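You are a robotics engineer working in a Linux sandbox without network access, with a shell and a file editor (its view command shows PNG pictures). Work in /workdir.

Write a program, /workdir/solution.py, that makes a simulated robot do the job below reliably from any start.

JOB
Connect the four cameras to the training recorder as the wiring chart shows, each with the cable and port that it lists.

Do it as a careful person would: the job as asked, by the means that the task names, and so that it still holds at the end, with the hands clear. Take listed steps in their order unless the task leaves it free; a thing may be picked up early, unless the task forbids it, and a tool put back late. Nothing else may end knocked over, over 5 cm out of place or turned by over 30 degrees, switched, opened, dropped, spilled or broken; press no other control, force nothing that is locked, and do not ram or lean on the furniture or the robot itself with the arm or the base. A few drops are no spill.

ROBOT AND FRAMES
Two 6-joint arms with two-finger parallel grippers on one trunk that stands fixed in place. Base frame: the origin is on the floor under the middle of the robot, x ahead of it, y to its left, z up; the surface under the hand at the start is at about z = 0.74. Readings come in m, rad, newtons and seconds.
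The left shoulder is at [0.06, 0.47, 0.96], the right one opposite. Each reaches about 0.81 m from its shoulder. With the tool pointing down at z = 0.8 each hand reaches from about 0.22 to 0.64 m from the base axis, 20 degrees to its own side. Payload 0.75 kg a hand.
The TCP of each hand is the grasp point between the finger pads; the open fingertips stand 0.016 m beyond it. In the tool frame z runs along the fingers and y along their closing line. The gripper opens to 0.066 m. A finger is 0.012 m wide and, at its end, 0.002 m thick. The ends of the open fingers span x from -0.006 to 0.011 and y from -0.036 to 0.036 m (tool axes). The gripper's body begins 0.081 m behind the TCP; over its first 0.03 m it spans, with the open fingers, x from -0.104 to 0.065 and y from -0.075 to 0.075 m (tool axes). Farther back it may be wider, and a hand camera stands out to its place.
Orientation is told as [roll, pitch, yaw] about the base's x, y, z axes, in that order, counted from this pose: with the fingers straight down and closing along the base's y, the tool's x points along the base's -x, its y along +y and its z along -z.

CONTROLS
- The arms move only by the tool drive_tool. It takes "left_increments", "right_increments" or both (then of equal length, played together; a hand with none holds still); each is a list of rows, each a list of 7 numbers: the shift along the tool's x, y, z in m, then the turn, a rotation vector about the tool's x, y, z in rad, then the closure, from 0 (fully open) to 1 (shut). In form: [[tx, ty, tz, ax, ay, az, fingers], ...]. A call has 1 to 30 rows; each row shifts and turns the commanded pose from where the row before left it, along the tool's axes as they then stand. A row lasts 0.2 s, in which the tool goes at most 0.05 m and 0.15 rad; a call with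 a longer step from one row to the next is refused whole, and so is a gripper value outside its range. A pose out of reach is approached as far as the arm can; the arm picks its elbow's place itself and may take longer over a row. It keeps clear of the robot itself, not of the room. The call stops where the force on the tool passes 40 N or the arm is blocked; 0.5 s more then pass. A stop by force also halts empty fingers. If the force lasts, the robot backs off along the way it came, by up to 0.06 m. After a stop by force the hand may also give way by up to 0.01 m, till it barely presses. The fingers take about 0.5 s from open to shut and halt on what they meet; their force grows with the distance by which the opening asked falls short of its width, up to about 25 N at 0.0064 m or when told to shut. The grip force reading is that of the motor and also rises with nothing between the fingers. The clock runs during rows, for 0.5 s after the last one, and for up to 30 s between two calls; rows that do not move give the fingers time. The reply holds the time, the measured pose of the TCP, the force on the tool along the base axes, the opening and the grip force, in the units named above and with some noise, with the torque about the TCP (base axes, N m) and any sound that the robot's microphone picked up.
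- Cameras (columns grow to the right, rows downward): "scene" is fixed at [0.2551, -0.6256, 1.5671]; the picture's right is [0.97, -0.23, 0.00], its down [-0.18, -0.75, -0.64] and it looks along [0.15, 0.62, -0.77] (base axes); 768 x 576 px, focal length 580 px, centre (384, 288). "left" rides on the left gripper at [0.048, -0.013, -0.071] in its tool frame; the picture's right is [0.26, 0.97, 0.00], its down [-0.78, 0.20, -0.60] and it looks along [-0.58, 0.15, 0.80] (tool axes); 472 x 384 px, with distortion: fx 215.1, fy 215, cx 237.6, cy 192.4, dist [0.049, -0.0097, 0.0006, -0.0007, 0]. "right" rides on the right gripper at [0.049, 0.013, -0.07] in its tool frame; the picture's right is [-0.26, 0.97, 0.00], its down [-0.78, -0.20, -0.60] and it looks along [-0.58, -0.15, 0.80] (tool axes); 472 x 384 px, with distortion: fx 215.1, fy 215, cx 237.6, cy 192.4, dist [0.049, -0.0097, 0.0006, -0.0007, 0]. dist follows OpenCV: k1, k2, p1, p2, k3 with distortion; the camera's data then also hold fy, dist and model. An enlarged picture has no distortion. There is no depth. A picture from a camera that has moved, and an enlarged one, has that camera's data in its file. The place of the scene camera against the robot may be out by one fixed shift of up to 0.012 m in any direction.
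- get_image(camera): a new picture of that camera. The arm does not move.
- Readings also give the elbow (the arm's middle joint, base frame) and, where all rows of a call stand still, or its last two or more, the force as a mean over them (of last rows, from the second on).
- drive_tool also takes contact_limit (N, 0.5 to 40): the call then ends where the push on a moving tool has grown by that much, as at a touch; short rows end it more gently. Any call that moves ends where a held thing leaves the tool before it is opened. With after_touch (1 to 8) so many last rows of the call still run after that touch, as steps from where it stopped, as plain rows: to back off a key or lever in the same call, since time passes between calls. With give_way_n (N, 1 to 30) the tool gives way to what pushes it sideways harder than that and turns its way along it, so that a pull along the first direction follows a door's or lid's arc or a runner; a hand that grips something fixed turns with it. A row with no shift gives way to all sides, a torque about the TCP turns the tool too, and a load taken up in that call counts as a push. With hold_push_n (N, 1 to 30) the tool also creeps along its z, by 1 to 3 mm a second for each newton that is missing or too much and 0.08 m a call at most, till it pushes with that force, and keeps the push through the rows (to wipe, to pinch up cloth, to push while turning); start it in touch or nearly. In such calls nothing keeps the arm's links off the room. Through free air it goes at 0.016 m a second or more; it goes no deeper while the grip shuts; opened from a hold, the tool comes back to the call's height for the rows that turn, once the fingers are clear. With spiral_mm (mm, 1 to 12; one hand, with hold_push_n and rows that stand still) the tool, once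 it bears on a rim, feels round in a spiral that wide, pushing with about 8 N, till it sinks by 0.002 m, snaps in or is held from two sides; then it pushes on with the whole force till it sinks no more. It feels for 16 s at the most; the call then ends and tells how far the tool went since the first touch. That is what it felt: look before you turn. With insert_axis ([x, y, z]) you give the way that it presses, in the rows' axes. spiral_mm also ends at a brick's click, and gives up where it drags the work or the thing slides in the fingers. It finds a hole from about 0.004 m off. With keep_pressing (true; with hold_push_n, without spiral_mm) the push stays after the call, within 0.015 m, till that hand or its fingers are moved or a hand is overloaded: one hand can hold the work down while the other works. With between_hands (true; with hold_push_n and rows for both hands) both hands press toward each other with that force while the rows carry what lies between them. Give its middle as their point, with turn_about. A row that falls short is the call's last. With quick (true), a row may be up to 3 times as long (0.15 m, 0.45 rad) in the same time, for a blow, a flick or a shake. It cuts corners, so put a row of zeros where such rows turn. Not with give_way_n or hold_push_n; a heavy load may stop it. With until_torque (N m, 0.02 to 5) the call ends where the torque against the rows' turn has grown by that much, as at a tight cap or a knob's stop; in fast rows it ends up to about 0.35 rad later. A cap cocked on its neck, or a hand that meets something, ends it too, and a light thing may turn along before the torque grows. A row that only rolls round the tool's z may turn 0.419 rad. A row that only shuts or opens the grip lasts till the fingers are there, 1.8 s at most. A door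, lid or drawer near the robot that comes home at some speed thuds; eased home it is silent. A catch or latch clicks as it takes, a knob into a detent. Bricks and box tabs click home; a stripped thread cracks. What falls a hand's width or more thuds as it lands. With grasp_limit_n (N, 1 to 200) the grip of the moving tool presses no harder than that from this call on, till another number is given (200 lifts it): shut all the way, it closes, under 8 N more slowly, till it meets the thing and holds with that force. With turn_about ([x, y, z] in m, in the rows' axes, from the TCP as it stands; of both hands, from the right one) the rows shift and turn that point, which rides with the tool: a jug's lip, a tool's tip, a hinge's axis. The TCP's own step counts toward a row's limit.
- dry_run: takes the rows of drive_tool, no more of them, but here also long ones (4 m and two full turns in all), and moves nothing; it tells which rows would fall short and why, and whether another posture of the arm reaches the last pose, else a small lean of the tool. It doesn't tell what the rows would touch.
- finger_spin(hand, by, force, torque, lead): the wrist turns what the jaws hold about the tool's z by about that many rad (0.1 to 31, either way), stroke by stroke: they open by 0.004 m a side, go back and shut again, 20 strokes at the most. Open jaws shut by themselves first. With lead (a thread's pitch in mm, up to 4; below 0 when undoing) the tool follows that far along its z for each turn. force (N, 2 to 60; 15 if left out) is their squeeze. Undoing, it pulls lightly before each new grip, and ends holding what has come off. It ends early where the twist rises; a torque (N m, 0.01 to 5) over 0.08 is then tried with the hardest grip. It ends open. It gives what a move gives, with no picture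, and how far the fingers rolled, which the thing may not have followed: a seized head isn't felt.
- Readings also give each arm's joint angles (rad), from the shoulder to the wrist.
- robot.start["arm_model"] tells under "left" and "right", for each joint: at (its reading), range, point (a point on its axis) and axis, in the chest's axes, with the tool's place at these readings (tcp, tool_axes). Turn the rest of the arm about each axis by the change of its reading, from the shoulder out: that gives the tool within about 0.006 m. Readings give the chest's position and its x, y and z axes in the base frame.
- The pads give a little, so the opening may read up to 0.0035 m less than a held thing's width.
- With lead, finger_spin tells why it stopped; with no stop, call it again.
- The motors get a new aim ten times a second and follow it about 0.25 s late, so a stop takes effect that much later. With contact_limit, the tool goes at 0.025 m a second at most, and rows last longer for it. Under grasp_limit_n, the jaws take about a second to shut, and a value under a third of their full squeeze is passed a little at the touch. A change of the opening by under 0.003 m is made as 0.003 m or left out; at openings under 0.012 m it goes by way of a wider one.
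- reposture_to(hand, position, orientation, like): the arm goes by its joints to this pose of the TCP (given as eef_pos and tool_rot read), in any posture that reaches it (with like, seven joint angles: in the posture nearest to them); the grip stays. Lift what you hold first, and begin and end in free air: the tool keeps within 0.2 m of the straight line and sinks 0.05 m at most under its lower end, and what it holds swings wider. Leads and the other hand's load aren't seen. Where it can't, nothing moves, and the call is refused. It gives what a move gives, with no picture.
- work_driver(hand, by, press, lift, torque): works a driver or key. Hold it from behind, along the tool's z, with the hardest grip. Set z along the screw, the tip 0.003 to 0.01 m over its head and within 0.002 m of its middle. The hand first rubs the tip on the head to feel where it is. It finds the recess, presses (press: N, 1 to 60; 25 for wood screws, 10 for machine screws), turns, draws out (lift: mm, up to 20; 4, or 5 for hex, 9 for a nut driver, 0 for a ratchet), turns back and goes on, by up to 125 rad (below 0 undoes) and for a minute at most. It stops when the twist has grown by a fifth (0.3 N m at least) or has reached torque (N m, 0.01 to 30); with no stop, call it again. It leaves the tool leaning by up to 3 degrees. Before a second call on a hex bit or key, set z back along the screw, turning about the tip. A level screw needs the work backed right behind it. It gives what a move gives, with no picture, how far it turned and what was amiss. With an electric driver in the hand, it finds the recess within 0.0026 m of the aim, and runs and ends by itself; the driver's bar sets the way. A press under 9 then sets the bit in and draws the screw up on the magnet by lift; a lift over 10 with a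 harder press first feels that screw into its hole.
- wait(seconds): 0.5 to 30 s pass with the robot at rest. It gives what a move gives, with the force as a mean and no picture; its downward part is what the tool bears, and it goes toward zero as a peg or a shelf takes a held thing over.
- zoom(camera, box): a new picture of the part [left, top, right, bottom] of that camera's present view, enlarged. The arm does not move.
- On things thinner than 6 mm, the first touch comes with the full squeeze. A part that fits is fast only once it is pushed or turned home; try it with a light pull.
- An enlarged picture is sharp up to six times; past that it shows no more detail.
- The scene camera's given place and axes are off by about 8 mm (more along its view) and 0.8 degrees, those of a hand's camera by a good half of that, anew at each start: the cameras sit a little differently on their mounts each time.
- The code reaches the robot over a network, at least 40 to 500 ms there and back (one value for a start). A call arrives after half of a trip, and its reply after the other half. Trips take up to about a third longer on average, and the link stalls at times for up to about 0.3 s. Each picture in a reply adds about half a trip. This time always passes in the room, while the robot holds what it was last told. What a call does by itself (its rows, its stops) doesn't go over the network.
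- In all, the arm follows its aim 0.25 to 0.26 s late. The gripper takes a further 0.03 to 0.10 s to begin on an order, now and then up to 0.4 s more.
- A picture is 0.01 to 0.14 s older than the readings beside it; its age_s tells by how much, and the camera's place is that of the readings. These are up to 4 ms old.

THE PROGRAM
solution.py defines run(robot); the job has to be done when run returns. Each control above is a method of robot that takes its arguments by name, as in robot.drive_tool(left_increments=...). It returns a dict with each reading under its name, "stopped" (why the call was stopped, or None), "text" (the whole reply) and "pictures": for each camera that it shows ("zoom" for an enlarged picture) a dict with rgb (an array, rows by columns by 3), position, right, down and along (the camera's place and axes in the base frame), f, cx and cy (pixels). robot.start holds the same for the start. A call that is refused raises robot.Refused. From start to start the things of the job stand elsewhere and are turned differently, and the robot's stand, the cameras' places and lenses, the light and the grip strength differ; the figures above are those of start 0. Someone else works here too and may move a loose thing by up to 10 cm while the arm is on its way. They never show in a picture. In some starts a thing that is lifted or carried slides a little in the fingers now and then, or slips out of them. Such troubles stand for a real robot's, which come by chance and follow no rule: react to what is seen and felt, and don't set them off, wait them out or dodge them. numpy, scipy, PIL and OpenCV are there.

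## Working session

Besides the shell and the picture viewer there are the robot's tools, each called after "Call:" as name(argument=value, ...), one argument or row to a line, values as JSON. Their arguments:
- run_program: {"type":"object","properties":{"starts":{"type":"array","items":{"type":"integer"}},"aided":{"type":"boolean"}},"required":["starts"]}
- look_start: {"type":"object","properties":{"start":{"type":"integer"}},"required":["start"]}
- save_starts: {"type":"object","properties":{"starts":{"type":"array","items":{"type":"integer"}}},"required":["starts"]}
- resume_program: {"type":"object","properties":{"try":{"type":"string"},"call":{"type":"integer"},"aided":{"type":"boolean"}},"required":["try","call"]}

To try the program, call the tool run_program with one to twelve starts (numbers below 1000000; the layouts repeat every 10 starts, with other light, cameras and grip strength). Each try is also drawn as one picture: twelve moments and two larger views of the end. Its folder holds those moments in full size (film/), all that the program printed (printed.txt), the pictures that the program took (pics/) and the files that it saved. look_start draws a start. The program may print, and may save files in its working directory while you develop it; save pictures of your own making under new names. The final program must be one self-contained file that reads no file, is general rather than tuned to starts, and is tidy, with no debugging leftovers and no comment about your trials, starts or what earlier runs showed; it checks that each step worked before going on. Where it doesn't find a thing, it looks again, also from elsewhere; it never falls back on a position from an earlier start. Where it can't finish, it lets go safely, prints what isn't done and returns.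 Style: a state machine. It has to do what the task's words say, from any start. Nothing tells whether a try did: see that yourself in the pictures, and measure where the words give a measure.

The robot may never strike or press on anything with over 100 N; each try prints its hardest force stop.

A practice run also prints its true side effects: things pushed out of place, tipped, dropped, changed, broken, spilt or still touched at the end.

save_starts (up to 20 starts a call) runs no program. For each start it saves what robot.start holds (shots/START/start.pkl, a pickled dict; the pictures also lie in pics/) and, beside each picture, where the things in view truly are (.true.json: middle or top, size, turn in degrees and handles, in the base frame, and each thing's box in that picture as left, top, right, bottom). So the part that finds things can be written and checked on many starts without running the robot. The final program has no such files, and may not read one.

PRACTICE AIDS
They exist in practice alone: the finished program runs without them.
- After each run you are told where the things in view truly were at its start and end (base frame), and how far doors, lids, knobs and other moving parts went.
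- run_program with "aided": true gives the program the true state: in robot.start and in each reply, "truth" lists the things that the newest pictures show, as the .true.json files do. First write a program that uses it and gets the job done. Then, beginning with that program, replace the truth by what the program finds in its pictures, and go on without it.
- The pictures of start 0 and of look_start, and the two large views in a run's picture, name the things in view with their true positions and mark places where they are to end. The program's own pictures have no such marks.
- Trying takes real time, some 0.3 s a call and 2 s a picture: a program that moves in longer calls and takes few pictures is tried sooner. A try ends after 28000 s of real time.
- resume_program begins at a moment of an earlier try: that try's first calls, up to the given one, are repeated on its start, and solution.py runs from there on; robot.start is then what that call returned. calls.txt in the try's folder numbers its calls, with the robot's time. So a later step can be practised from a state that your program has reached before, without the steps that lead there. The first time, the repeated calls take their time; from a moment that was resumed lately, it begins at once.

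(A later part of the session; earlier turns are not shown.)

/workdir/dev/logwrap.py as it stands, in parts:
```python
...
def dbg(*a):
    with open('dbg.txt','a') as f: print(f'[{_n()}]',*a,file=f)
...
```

Call:
run_program(
  starts=[101,102,103,104],
)

```text
start 101: the program ran to its end; ended at 947 s after 606 calls; force stops 0; side effects: cw purple cable a is still touched; picture: runs/031_start101/film.png
truly, at the start (base frame, m): red network cable middle [0.252, 0.33, 0.743]; red plug middle [0.213, 0.15, 0.745], turned 175.0 degrees; red plug middle [0.26, 0.146, 0.745], turned 175.0 degrees; green network cable middle [0.324, -0.177, 0.744]; green plug middle [0.292, 0.003, 0.745], turned 5.0 degrees; green plug middle [0.34, 0.008, 0.745], turned 2.0 degrees; orange network cable middle [0.307, 0.268, 0.743]; orange plug middle [0.305, 0.084, 0.745], turned -146.0 degrees; orange plug middle [0.345, 0.11, 0.745], turned -146.0 degrees; purple network cable middle [0.266, -0.307, 0.744]; purple plug middle [0.208, -0.122, 0.745], turned 12.0 degrees; purple plug middle [0.242, -0.141, 0.745], turned 23.0 degrees
truly, at the end (base frame, m): red network cable middle [0.314, 0.086, 0.749]; red plug middle [0.426, -0.048, 0.745], turned -142.0 degrees; red plug middle [0.457, -0.008, 0.772], turned -91.0 degrees; green network cable middle [0.281, 0.134, 0.753]; green plug middle [0.457, 0.245, 0.772], turned -89.0 degrees; green plug middle [0.457, 0.064, 0.772], turned -89.0 degrees; orange network cable middle [0.311, -0.056, 0.754]; orange plug middle [0.457, -0.225, 0.772], turned -91.0 degrees; orange plug middle [0.457, -0.044, 0.772], turned -90.0 degrees; purple network cable middle [0.323, -0.027, 0.761]; purple plug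 middle [0.457, 0.028, 0.772], turned -90.0 degrees; teal t-shirt middle [0.321, -0.736, 0.786], its own corners (two of the hem, then the upper outer ends) [[0.364, -0.638, 0.742], [0.345, -0.67, 0.741], [0.281, -0.64, 0.771], [0.296, -0.64, 0.744]], the middle of its top edge [0.3, -0.795, 0.819], 12% lying open
Not done: the purple cable's camera is not connected.
Not done: the red cable's camera is not connected.

start 102: the program ran to its end; ended at 1336 s after 688 calls; force stops 5, the hardest at 42 N; side effects: none; picture: runs/031_start102/film.png
truly, at the start (base frame, m): red network cable middle [0.287, 0.318, 0.743]; red plug middle [0.202, 0.155, 0.745], turned 160.0 degrees; red plug middle [0.247, 0.139, 0.745], turned 160.0 degrees; green network cable middle [0.392, -0.261, 0.745]; green plug middle [0.335, -0.089, 0.745], turned 15.0 degrees; green plug middle [0.381, -0.077, 0.745], turned 15.0 degrees; orange network cable middle [0.422, 0.315, 0.745]; orange plug middle [0.409, 0.171, 0.753], turned 142.0 degrees; orange plug middle [0.411, 0.126, 0.746], turned 153.0 degrees; purple network cable middle [0.323, -0.303, 0.743]; purple plug middle [0.206, -0.161, 0.745], turned 32.0 degrees; purple plug middle [0.246, -0.135, 0.745], turned 32.0 degrees
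truly, at the end (base frame, m): red network cable middle [0.285, 0.319, 0.743]; red plug middle [0.202, 0.155, 0.746], turned 160.0 degrees; red plug middle [0.235, 0.143, 0.745], turned 155.0 degrees; green network cable middle [0.278, 0.146, 0.753]; green plug middle [0.457, 0.245, 0.772], turned -90.0 degrees; green plug middle [0.457, 0.064, 0.772], turned -90.0 degrees; orange network cable middle [0.337, 0.047, 0.75]; orange plug middle [0.458, -0.034, 0.745], turned -172.0 degrees; orange plug middle [0.455, -0.045, 0.773], turned -88.0 degrees; purple network cable middle [0.304, -0.071, 0.75]; purple plug middle [0.457, 0.028, 0.772], turned -90.0 degrees; purple plug middle [0.192, 0.068, 0.745], turned 49.0 degrees
Not done: the orange cable's camera is not connected.
Not done: the red cable's camera is not connected.
Not done: the red cable's recorder port is not connected.
Not done: the purple cable's camera is not connected.

start 103: the program ran to its end; ended at 1323 s after 879 calls; force stops 6, the hardest at 40 N; side effects: none; picture: runs/031_start103/film.png
truly, at the start (base frame, m): red network cable middle [0.259, 0.229, 0.744]; red plug middle [0.221, 0.047, 0.745], turned 176.0 degrees; red plug middle [0.269, 0.046, 0.745], turned 177.0 degrees; green network cable middle [0.324, -0.207, 0.744]; green plug middle [0.359, -0.03, 0.745], turned -15.0 degrees; green plug middle [0.395, -0.035, 0.745], turned -19.0 degrees; orange network cable middle [0.335, 0.279, 0.744]; orange plug middle [0.394, 0.105, 0.745], turned -156.0 degrees; orange plug middle [0.437, 0.125, 0.745], turned -153.0 degrees; purple network cable middle [0.236, -0.256, 0.744]; purple plug middle [0.196, -0.071, 0.745], turned 8.0 degrees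; purple plug middle [0.241, -0.078, 0.745], turned 7.0 degrees
truly, at the end (base frame, m): red network cable middle [0.354, 0.19, 0.755]; red plug middle [0.457, -0.007, 0.772], turned -92.0 degrees; red plug middle [0.457, 0.38, 0.772], turned -89.0 degrees; green network cable middle [0.372, 0.055, 0.761]; green plug middle [0.457, 0.064, 0.772], turned -90.0 degrees; green plug middle [0.457, 0.244, 0.772], turned -88.0 degrees; orange network cable middle [0.294, -0.142, 0.757]; orange plug middle [0.457, -0.044, 0.772], turned -90.0 degrees; orange plug middle [0.457, -0.225, 0.772], turned -91.0 degrees; purple network cable middle [0.321, -0.156, 0.748]; purple plug middle [0.366, -0.255, 0.753], turned -25.0 degrees
Not done: the purple cable's camera is not connected.
Not done: the purple cable's recorder port is not connected.

start 104: the program ran to its end; ended at 1342 s after 911 calls; force stops 19, the hardest at 40 N; side effects: none; picture: runs/031_start104/film.png
truly, at the start (base frame, m): red network cable middle [0.334, 0.234, 0.743]; red plug middle [0.247, 0.072, 0.745], turned 160.0 degrees; red plug middle [0.292, 0.055, 0.745], turned 160.0 degrees; green network cable middle [0.375, -0.237, 0.744]; green plug middle [0.406, -0.057, 0.745], turned -16.0 degrees; green plug middle [0.454, -0.069, 0.745], turned -18.0 degrees; orange network cable middle [0.483, 0.288, 0.805]; orange plug middle [0.391, 0.163, 0.746], turned 162.0 degrees; orange plug middle [0.436, 0.148, 0.746], turned 161.0 degrees; purple network cable middle [0.281, -0.269, 0.744]; purple plug middle [0.239, -0.085, 0.745], turned 7.0 degrees; purple plug middle [0.283, -0.091, 0.745], turned 5.0 degrees
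truly, at the end (base frame, m): red network cable middle [0.322, 0.24, 0.743]; red plug middle [0.237, 0.078, 0.745], turned 159.0 degrees; red plug middle [0.251, 0.074, 0.745], turned 152.0 degrees; green network cable middle [0.332, 0.11, 0.754]; green plug middle [0.456, 0.115, 0.772], turned -92.0 degrees; green plug middle [0.457, 0.294, 0.772], turned -88.0 degrees; orange network cable middle [0.34, 0.071, 0.752]; orange plug middle [0.362, -0.151, 0.749], turned -162.0 degrees; orange plug middle [0.457, 0.006, 0.772], turned -90.0 degrees; purple network cable middle [0.334, -0.075, 0.747]; purple plug middle [0.457, 0.078, 0.772], turned -90.0 degrees; teal t-shirt middle [0.321, -0.686, 0.786], its own corners (two of the hem, then the upper outer ends) [[0.364, -0.588, 0.742], [0.345, -0.62, 0.741], [0.281, -0.59, 0.771], [0.296, -0.59, 0.744]], the middle of its top edge [0.3, -0.745, 0.819], 12% lying open
Not done: the purple cable's camera is not connected.
Not done: the orange cable's camera is not connected.
Not done: the red cable's camera is not connected.
Not done: the red cable's recorder port is not connected.
```

```bash
cd /workdir; cat > dev/brief.py <<'E'
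import sys,glob,re
for d in sorted(glob.glob(f'/workdir/runs/{sys.argv[1]}*')):
    lo=int(sys.argv[2]) if len(sys.argv)>2 else 0; hi=int(sys.argv[3]) if len(sys.argv)>3 else 1e9
    print('==',d.split('/')[-1]); cur=''; 
    for l in open(d+'/dbg.txt'):
        if not l.startswith('['): continue
        n=int(l[1:l.index(']')]); t=l[l.index(']')+1:].strip()
        if not lo<=n<=hi: continue
        t=re.sub(r"the (\w)\w+ cable's (?:recorder )?(\w)\w+",lambda m:m.group(1).upper()+m.group(2),t); t=re.sub(r'\s+',' ',t).replace('[ ','[').replace(', ',',').replace('0.','.').replace('left','L').replace('right','R').replace('direct','d').replace('relay0','r')
        if t.startswith('## pick') or t.startswith('## tug'):
            t=re.sub(r'\[[^\]]*\] ypr \[(\S+) [^\]]*\]',r'\1',t); t=re.sub(r' \S+$','',t)
            if cur: print(cur)
            cur=f'{n} '+t[3:].replace('pick ','')
        elif t.startswith('## lay'): cur+=' >'+re.sub(r'## lay down\s*(back)?\s*\[(\S+) (\S+) \S+\s*\] ypr \[(\S+) .*',r'\1(\2\3\4)',t)
        elif t.startswith('## home'): cur+=' HOME'
        elif t.startswith('## let go'): pass
        elif t.startswith('##'): cur+=' '+t[3:]
        elif t.startswith('[stopped'): cur+=' !stop'
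        elif 'out of reach' in t: cur+=' !short'
        elif t.startswith('no route'): cur+=' !route'
        elif t.startswith('-- grasp'): cur+=' g'
        elif t.startswith('-- lift'): cur+=' l'
        elif t.startswith('-- enter'): cur+=' e'
        elif t.startswith('-- inspect'): cur+=' INSPECT'
        elif t.startswith('tug width'): cur+=' w'+t.split()[2]
    print(re.sub(r'( !route)+',' !route',cur))
E
python3 dev/brief.py 031_start101 | cut -c1-150; python3 dev/brief.py 031_start102 | cut -c1-150
```

```text
== 031_start101
68 Gp L (8,0,0) d [.334 .018] 92 g l e HOME
101 Gc L (25,0,0) d [.277 .071] 72 g l e HOME
138 Op L (25,0,0) r [.341 .102] -56 g l >(39.-6.-6.)
160 Op R (25,15,0) d [.379 -.048] -64 g l e HOME
194 Oc L (25,0,0) r [.306 .079] -44
196 tug Oc L 1 (8,0,0) [.307 .078] -44. w.0036 >(37.-4.-45.)
215 Oc R (25,0,0) d [.339 -.085] -56 g l e HOME
251 Rp L (32,-15,0) d [.241 .114] -88 g
266 Rp L (40,-15,0) d [.239 .108] -88 g
281 tug Rp L 1 (8,0,-12) [.239 .107] -88. w.0039 >(29.14.-75.)
299 Rp L (32,0,0) d [.26 .14] -88 g
314 Rp L (32,0,0) d [.26 .14] -88 g l e HOME
371 tug Pp R 12 (8,0,0) [.181 -.011] 128. w.0041 >(35.14.9.)
390 Pp L (25,0,0) d [.235 .045] 168 g l e HOME
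440 tug Pc R 18 (8,0,0) [.461 .087] 2. w.0027 >(35.-28.-9.) INSPECT
== 031_start102
62 Op L (8,0,0) r [.409 .109] -116 g l >(29.-6.-9.)
84 Oc R (25,30,0) d [.283 -.062] -108 g l e HOME
126 Oc L (25,0,0) r [.393 .604] -132
136 Oc L (25,0,0) r [.394 .601] -128
146 tug Oc L 1 (8,0,0) [.395 .6 ] -144.
156 tug Oc L 3 (8,0,-12) [.395 .601] -148.
166 Oc L (25,0,0) r [.393 .6 ] -128
176 tug Oc L 1 (8,0,0) [.395 .6 ] -144.
185 Oc R (40,-54,0) d [.451 .056] 100
187 Oc R (-20,0,0) r [.447 -.033] -172
202 tug Oc L 3 (8,0,-12) [.395 .602] -148.
212 Oc L (25,0,0) r [.395 .6 ] -128
222 tug Oc L 1 (8,0,-12) [.395 .6 ] -148.
232 tug Oc L 3 (8,0,-12) [.395 .602] -148.
242 Oc L (25,0,0) r [.395 .6 ] -128
252 tug Oc L 1 (8,0,0) [.393 .6 ] -144.
262 tug Oc L 3 (8,0,-12) [.395 .601] -148.
272 tug Oc L 1 (8,0,0) [.394 .6 ] -144.
282 Oc L (25,0,0) r [.395 .602] -128
291 Oc R (40,-54,0) d [.451 .056] 100
293 Oc R (-20,0,0) r [.448 -.045] -176
308 tug Oc L 3 (8,0,-12) [.395 .599] -148.
318 tug Oc L 1 (8,0,0) [.394 .6 ] -144.
328 Oc L (25,0,0) r [.395 .6 ] -128
339 Gc R (25,0,0) r [.334 -.088] 104 g l >(33.14.9.)
361 Gp L (25,-54,0) d [.449 .029] 84 g l >(41.16.9.)
382 Gp L (25,0,0) d [.41 .161] 84 g l e HOME
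416 Gc L (25,0,0) d [.327 .134] 88 g l e HOME
450 Oc L (-20,15,0) r [.448 -.015] 148
458 Oc L (-20,15,0) r [.449 -.022] 156
466 Oc L (-35,15,0) r [.449 -.015] 148
471 tug Oc R 3 (8,0,0) [.497 -.061] 2. w.0016 !stop >(43..45.) !stop
495 tug Oc L 3 (8,0,-12) [.395 .6 ] -148.
505 Oc L (25,0,0) r [.399 .597] -116
515 tug Oc L 1 (8,0,0) [.395 .602] -144.
525 tug Oc L 3 (8,0,-12) [.396 .605] -148.
535 Oc L (25,0,0) r [.4 .597] -112
545 tug Oc L 1 (8,0,0) [.395 .601] -144.
555 tug Oc L 3 (8,0,-12) [.396 .6 ] -148.
566 Pc R (25,0,0) d [.243 -.133] 120 g l !stop give up >(29.-10.105.)
597 Pp R (40,15,0) d [.2 -.155] 124 g l e !stop HOME
644 Oc L (-20,0,-9) r [.445 -.023] 148
649 tug Oc R 3 (8,0,0) [.466 -.016] 4. w.0016 !stop >(41.-22.-6.) !stop
674 Pc L (32,0,9) r [.19 .071] 136
679 Pc R (25,15,0) d [.192 .067] 140 g !short
```

```bash
cd /workdir && python3 - <<'E'
import cv2,numpy as np,glob
ims=[]
for s in(101,102,103,104):
    i=cv2.imread(sorted(glob.glob(f'runs/031_start{s}/film/*.png'))[-1]); h,w=i.shape[:2]
    ims.append(cv2.resize(i[int(h*.1):int(h*.95),int(w*.22):int(w*.78)],None,fx=1.6,fy=1.6,interpolation=cv2.INTER_CUBIC))
cv2.imwrite('/tmp/m.png',np.vstack([np.hstack(ims[:2]),np.hstack(ims[2:])]))
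E
```

```text
(no output)
```

View /tmp/m.png

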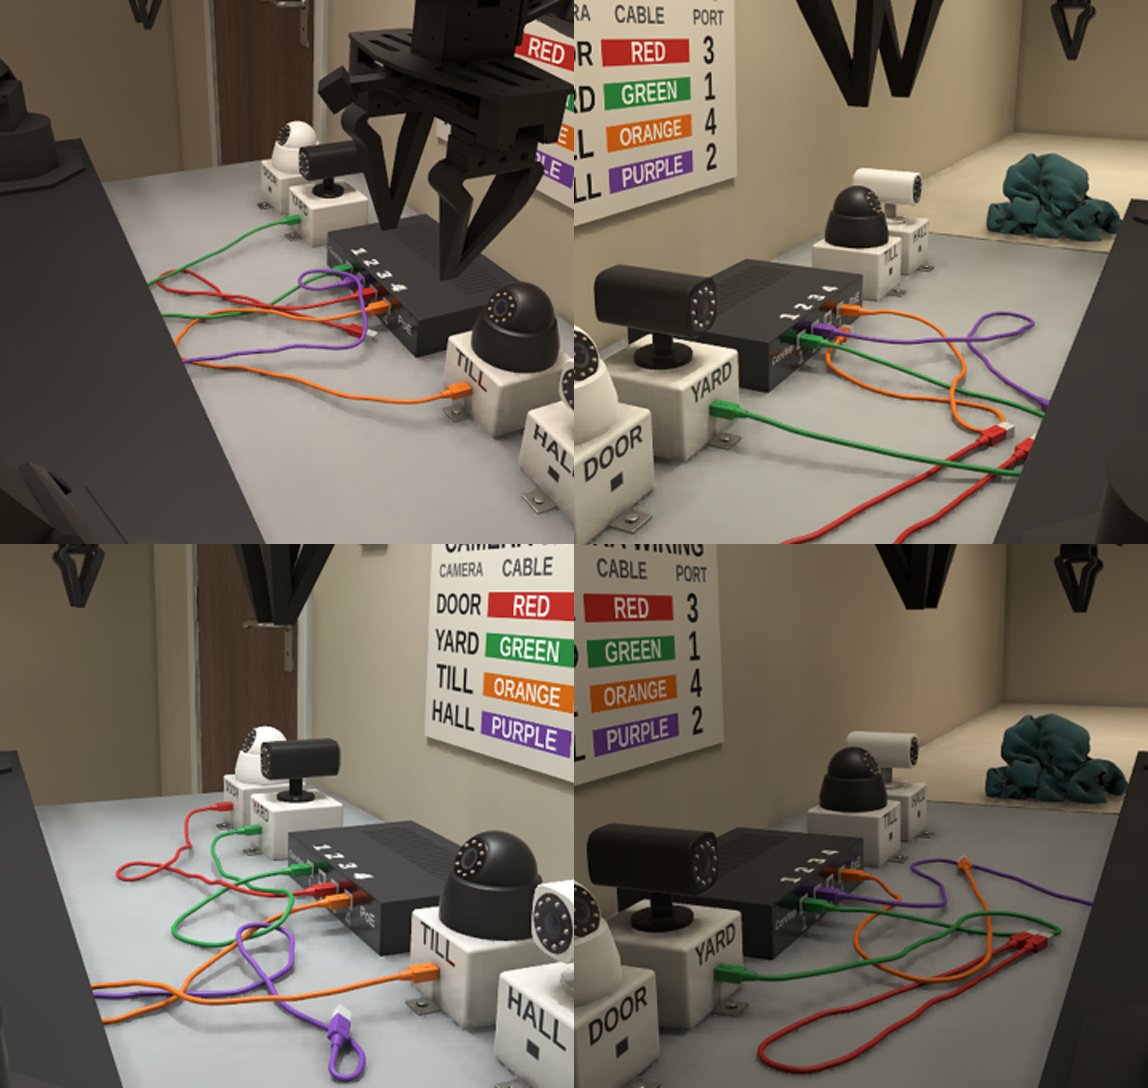

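```bash
cd /workdir && wc -l src/*.py && cat src/55_plan.py
```

```text
   91 src/10_geometry.py
  226 src/20_arm.py
  146 src/30_vision.py
  307 src/40_models.py
  217 src/50_hand.py
  177 src/55_plan.py
  465 src/60_job.py
 1629 total
# ---------------------------------------------------------------- choosing what to take, and how

SEATED_DEPTH = NOSE_LENGTH
HOVER = 0.11


class Grip:
    """A way to pinch a lying plug or cable: the fingers tilted along it, skewed across it and rolled
    about it. Shutting them squares it up."""

    def __init__(self, tilt, skew=0, roll=0, best_tilt=25):
        self.tilt, self.level, self.square = tilt, roll == 0, skew == 0 and roll == 0
        self.R = turn(Z * skew * DEG) @ turn(X * roll * DEG) @ turn(-Y * tilt * DEG) @ FINGERS_DOWN
        self.span = BOOT_WIDTH / np.cos(skew * DEG) + 10 * MM * abs(np.tan(skew * DEG))
        self.cost = abs(tilt - best_tilt) / 12 + (abs(skew) / 18) ** 1.3 + (abs(roll) / 10) ** 1.3
        self.tool = self.placed(self.span + 10 * MM)
        self.held = self.tool.inverse if self.square else Grip(tilt).held
        self.name = (tilt, skew, roll)  #D

    def placed(self, opening, back=0.0):
        """The tool in the plug's frame, its fingertips just over the bench."""
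        tips = np.vstack([finger_corners(side, opening, 0)[:4] for side in (1, -1)]) @ self.R.T
        middle = BOOT_MIDDLE - X * back - tips.mean(0)
        return Pose([middle[0], middle[1], 1.2 * MM - BOOT_HEIGHT / 2 - tips[:, 2].min()], self.R)

    def fitted(self, view, others, plug):
        """The opening and the place along the plug that keep the fingertips clearest of other things:
        the share of their way that is covered, the opening, and how far back from the boot's middle."""
        ways = []
        for margin, back in product((12 * MM, 9 * MM, 6 * MM), (0, 3 * MM, -3 * MM, 6 * MM)):
            opening = self.span + margin
            sweep = lattice(np.linspace(-6.5, 6.5, 7) * MM, np.linspace(-1, 1, 25) * (opening / 2 + 3.5 * MM), [0]) @ self.R.T
            covered = view.read(others, view.project(plug(sweep * [1, 1, 0] + BOOT_MIDDLE - [back, 0, 2 * MM]))).mean()
            ways.append((covered + 3 * abs(back) - 3 * margin, covered, opening, back))
        return min(ways)[1:]


PLUG_GRIPS = sorted((Grip(*angles) for angles in product(
    (25, 32, 40, 17, 8, -5, -20, -35), (0, 15, -15, 30, -30, 42, -42, 54, -54), (0, 9, -9, 17, -17))),
    key=lambda grip: grip.cost)
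CABLE_GRIPS = sorted((Grip(*angles, 8) for angles in product((8, 25, -12, -30), (0, 25, -25), (0, 12, -12))),
                     key=lambda grip: grip.cost)


def backed(tool, distance):
    return tool @ Pose(-Z * distance)


def at_socket(socket_pose, held, depth, aside=0.0, up=0.0):
    """The tool's pose that puts the held plug's tip that deep into a socket."""
    return socket_pose @ Pose([depth - NOSE_LENGTH, aside, up]) @ held.inverse


def insertion_cost(hand, socket, held, spare=0.0):
    """How awkward it is to plug in with the plug held so; infinite where the hand cannot."""
    home, before = (at_socket(socket.pose, held, depth) for depth in (SEATED_DEPTH, -0.04))
    if not (hand.can(home, spare / 2 - MM, spare) and hand.can(before, spare, spare)):
        return np.inf
    stretch = np.linalg.norm(home(-Z * WRIST_TO_TCP) - hand.chain.shoulder)
    return (100 * max(0, stretch - 0.545) + 12 * max(0, 0.25 - hand.chain.posture(before)[4])
            + 2 * socket.setbacks[hand.side])


def inserters(socket, hands):
    """The hands and square grips that serve for a socket, with how much worse each is than the best."""
    costs = {(hand, grip): grip.cost + np.mean([insertion_cost(hand, socket, grip.held @ pitched(slip), 2 * MM)
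                                                for slip in (-3 * DEG, 3 * DEG)])
             for hand in hands for grip in PLUG_GRIPS if grip.square}
    return {way: cost - min(costs.values()) for way, cost in costs.items() if cost < np.inf}


def can_take(hand, plug, grip, spare=0.0):
    return all(hand.can(backed(plug @ grip.tool, distance), 3 * MM + spare, spare) for distance in (0, 0.04, HOVER))


def other_things(view, cable, plug):
    """Where the picture shows cables, other than the plug (or the stretch of cable) at that pose."""
    own = grow(view.mask(*(plug(solid) for solid in (BOOT, CONE, NOSE, STUB))), 1 + 0.7 * MM * view.scale(plug.t))
    return np.float32(view.coloured & ~(own & grow(cable.pixels(view), 2)))


class Sighting:
    """A loose plug as one picture shows it; mate is the cable's other plug, if that shows too."""

    def __init__(self, cable, view, score, pose, mate):
        self.cable, self.view, self.score, self.pose, self.mate = cable, view, score, pose, mate


def loose_plugs(view, cable):
    plugs = find_plugs(view, cable)
    for socket in cable.sockets:
        if socket.filled:
            seated = view.hit(view.project(socket.pose(BOOT_MIDDLE)), Z * LYING_Z, Z)
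            doubt = 0.008 + 0.035 * np.linalg.norm(seated - view.camera.t)
            plugs = [(score, plug) for score, plug in plugs if np.linalg.norm(plug(BOOT_MIDDLE) - seated) > doubt]
    plugs = plugs[:len(cable.open_sockets)]
    return [Sighting(cable, view, score, pose, plugs[1 - k][1] if len(plugs) > 1 else None)
            for k, (score, pose) in enumerate(plugs)]


def shows_plug(view, socket):
    """Whether the picture shows the cable's plug standing in the socket."""
    if not view.inside(view.project(socket.pose(BOOT))).all():
        return False
    score = match_plug(view, plug_evidence(view, socket.cable, view.fingers), socket.pose, 0.006)[0]
    dbg('shows', socket.name, round(score, 2))  #D
    return score > 0.5


class Pick:
    """A plan to take a plug for a socket: by its boot, or by its cable so many centimetres behind it (tail).
    Unless the plan is direct, the plug is only moved to a better place."""

    def __init__(self, sighting, socket, hand, grip, spot, tail, covered, insertion=None):
        self.socket, self.hand, self.grip, self.spot, self.tail = socket, hand, grip, spot, tail
        self.plug, self.cable, self.direct = sighting.pose, sighting.cable, insertion is not None
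        self.origin, self.hover = self.plug.t, backed(spot @ grip.tool, HOVER)
        self.cost = grip.cost + (insertion if self.direct else 3 + 2 * self.cable.relays) + (tail and 4 + tail / 4)
        self.cost += 4 * sum(way == tail and np.linalg.norm(place - self.plug.t) < 0.03
                             for place, way in self.cable.tried)
        self.cost += 30 * covered + 8 * max(0, 0.85 - sighting.score) + sum(socket.setbacks.values())
        self.cost += 12 * np.linalg.norm(socket.pose.t - self.plug.t)
        self.cost -= 50 * (self.plug.t[0] + (sighting.mate or self.plug).t[0]) + 30 * self.cable.begun
        other, = (s for s in self.cable.sockets if s is not socket)
        if sighting.mate and other.pose:
            mate_on_left = self.plug.inverse(sighting.mate.t)[1] > 0
            self.cost += 5 * (mate_on_left != (other.pose.t[1] > socket.pose.t[1]))


def plan_picks(sighting, hands):
    """All ways to go on with a plug."""
    picks, view, cable = [], sighting.view, sighting.cable
    trail = trace_cable(view, plug_evidence(view, cable, view.fingers), sighting.pose, 20)
    spots = {tail: trail[tail] @ Pose(-BOOT_MIDDLE) for tail in (1, 3, 5, 7, 9, 12, 15, 18) if tail < len(trail) - 1}
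    ways = {socket: inserters(socket, hands) for socket in cable.open_sockets}
    for tail, spot in {0: sighting.pose, **spots}.items():
        others = other_things(view, cable, spot)
        for hand in hands:
            grips = (grip for grip in (CABLE_GRIPS if tail else PLUG_GRIPS) if can_take(hand, spot, grip))
            for grip in islice(grips, 1 if tail else 12):
                covered = grip.fitted(view, others, spot)[0]
                for socket in filter(ways.get, ways):
                    picks.append(Pick(sighting, socket, hand, grip, spot, tail, covered))
                    picks += [Pick(sighting, socket, hand, grip, spot, tail, covered, cost - square.cost)
                              for (inserter, square), cost in ways[socket].items()
                              if inserter is hand and square.tilt == grip.tilt and grip.level and not tail]
    return picks


def lying_about(views, cable):
    """Points on the bench that other cables cover."""
    points = [np.zeros((1, 3))]
    for view in views:
        others = view.coloured & (view.saturation > 0.3) & ~view.fingers & ~cable.pixels(view)
        points.append(view.hit(np.argwhere(others[::3, ::3])[:, ::-1] * 3, Z * LYING_Z, Z))
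    return np.vstack(points)


def resting_place(pick, held, hands, views):
    """Where to lay the held plug so that a hand can take it from there straight to its socket."""
    takers = [way for way, cost in inserters(pick.socket, hands).items() if cost < 1.2]
    others, anchor = cKDTree(lying_about(views, pick.cable)), pick.plug(-X * 0.16)
    places = []
    for x, y, heading in lattice(np.arange(0.27, 0.46, 0.02), np.arange(-0.36, 0.37, 0.02), np.arange(-120, 121, 15)):
        place = level([x, y, LYING_Z], heading * DEG)
        pull, shift = place(-X * 0.05) - anchor, np.linalg.norm(place.t - pick.plug.t)
        cost = 10 * abs(shift - 0.05) + 30 * max(0, 0.11 - np.linalg.norm(pull))
        cost += 6 * np.linalg.norm(place.t - pick.socket.pose.t)
        cost += (wrap(place.heading - np.arctan2(pull[1], pull[0])) / (40 * DEG)) ** 2
        room = others.query(place(lattice([-0.025, -0.01, 0.01], [0], [0])))[0].min()
        places.append((cost + 120 * max(0, 0.04 - room), place))
    for _, place in sorted(places, key=lambda entry: entry[0]):
        tool = place @ held.inverse
        if all(pick.hand.can(tool.shifted(Z * z), 0.012, 4 * MM) for z in (0, 0.06)) and any(
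                can_take(hand, place, grip, 0.015) for hand, grip in takers):
            return place
    return pick.plug
```

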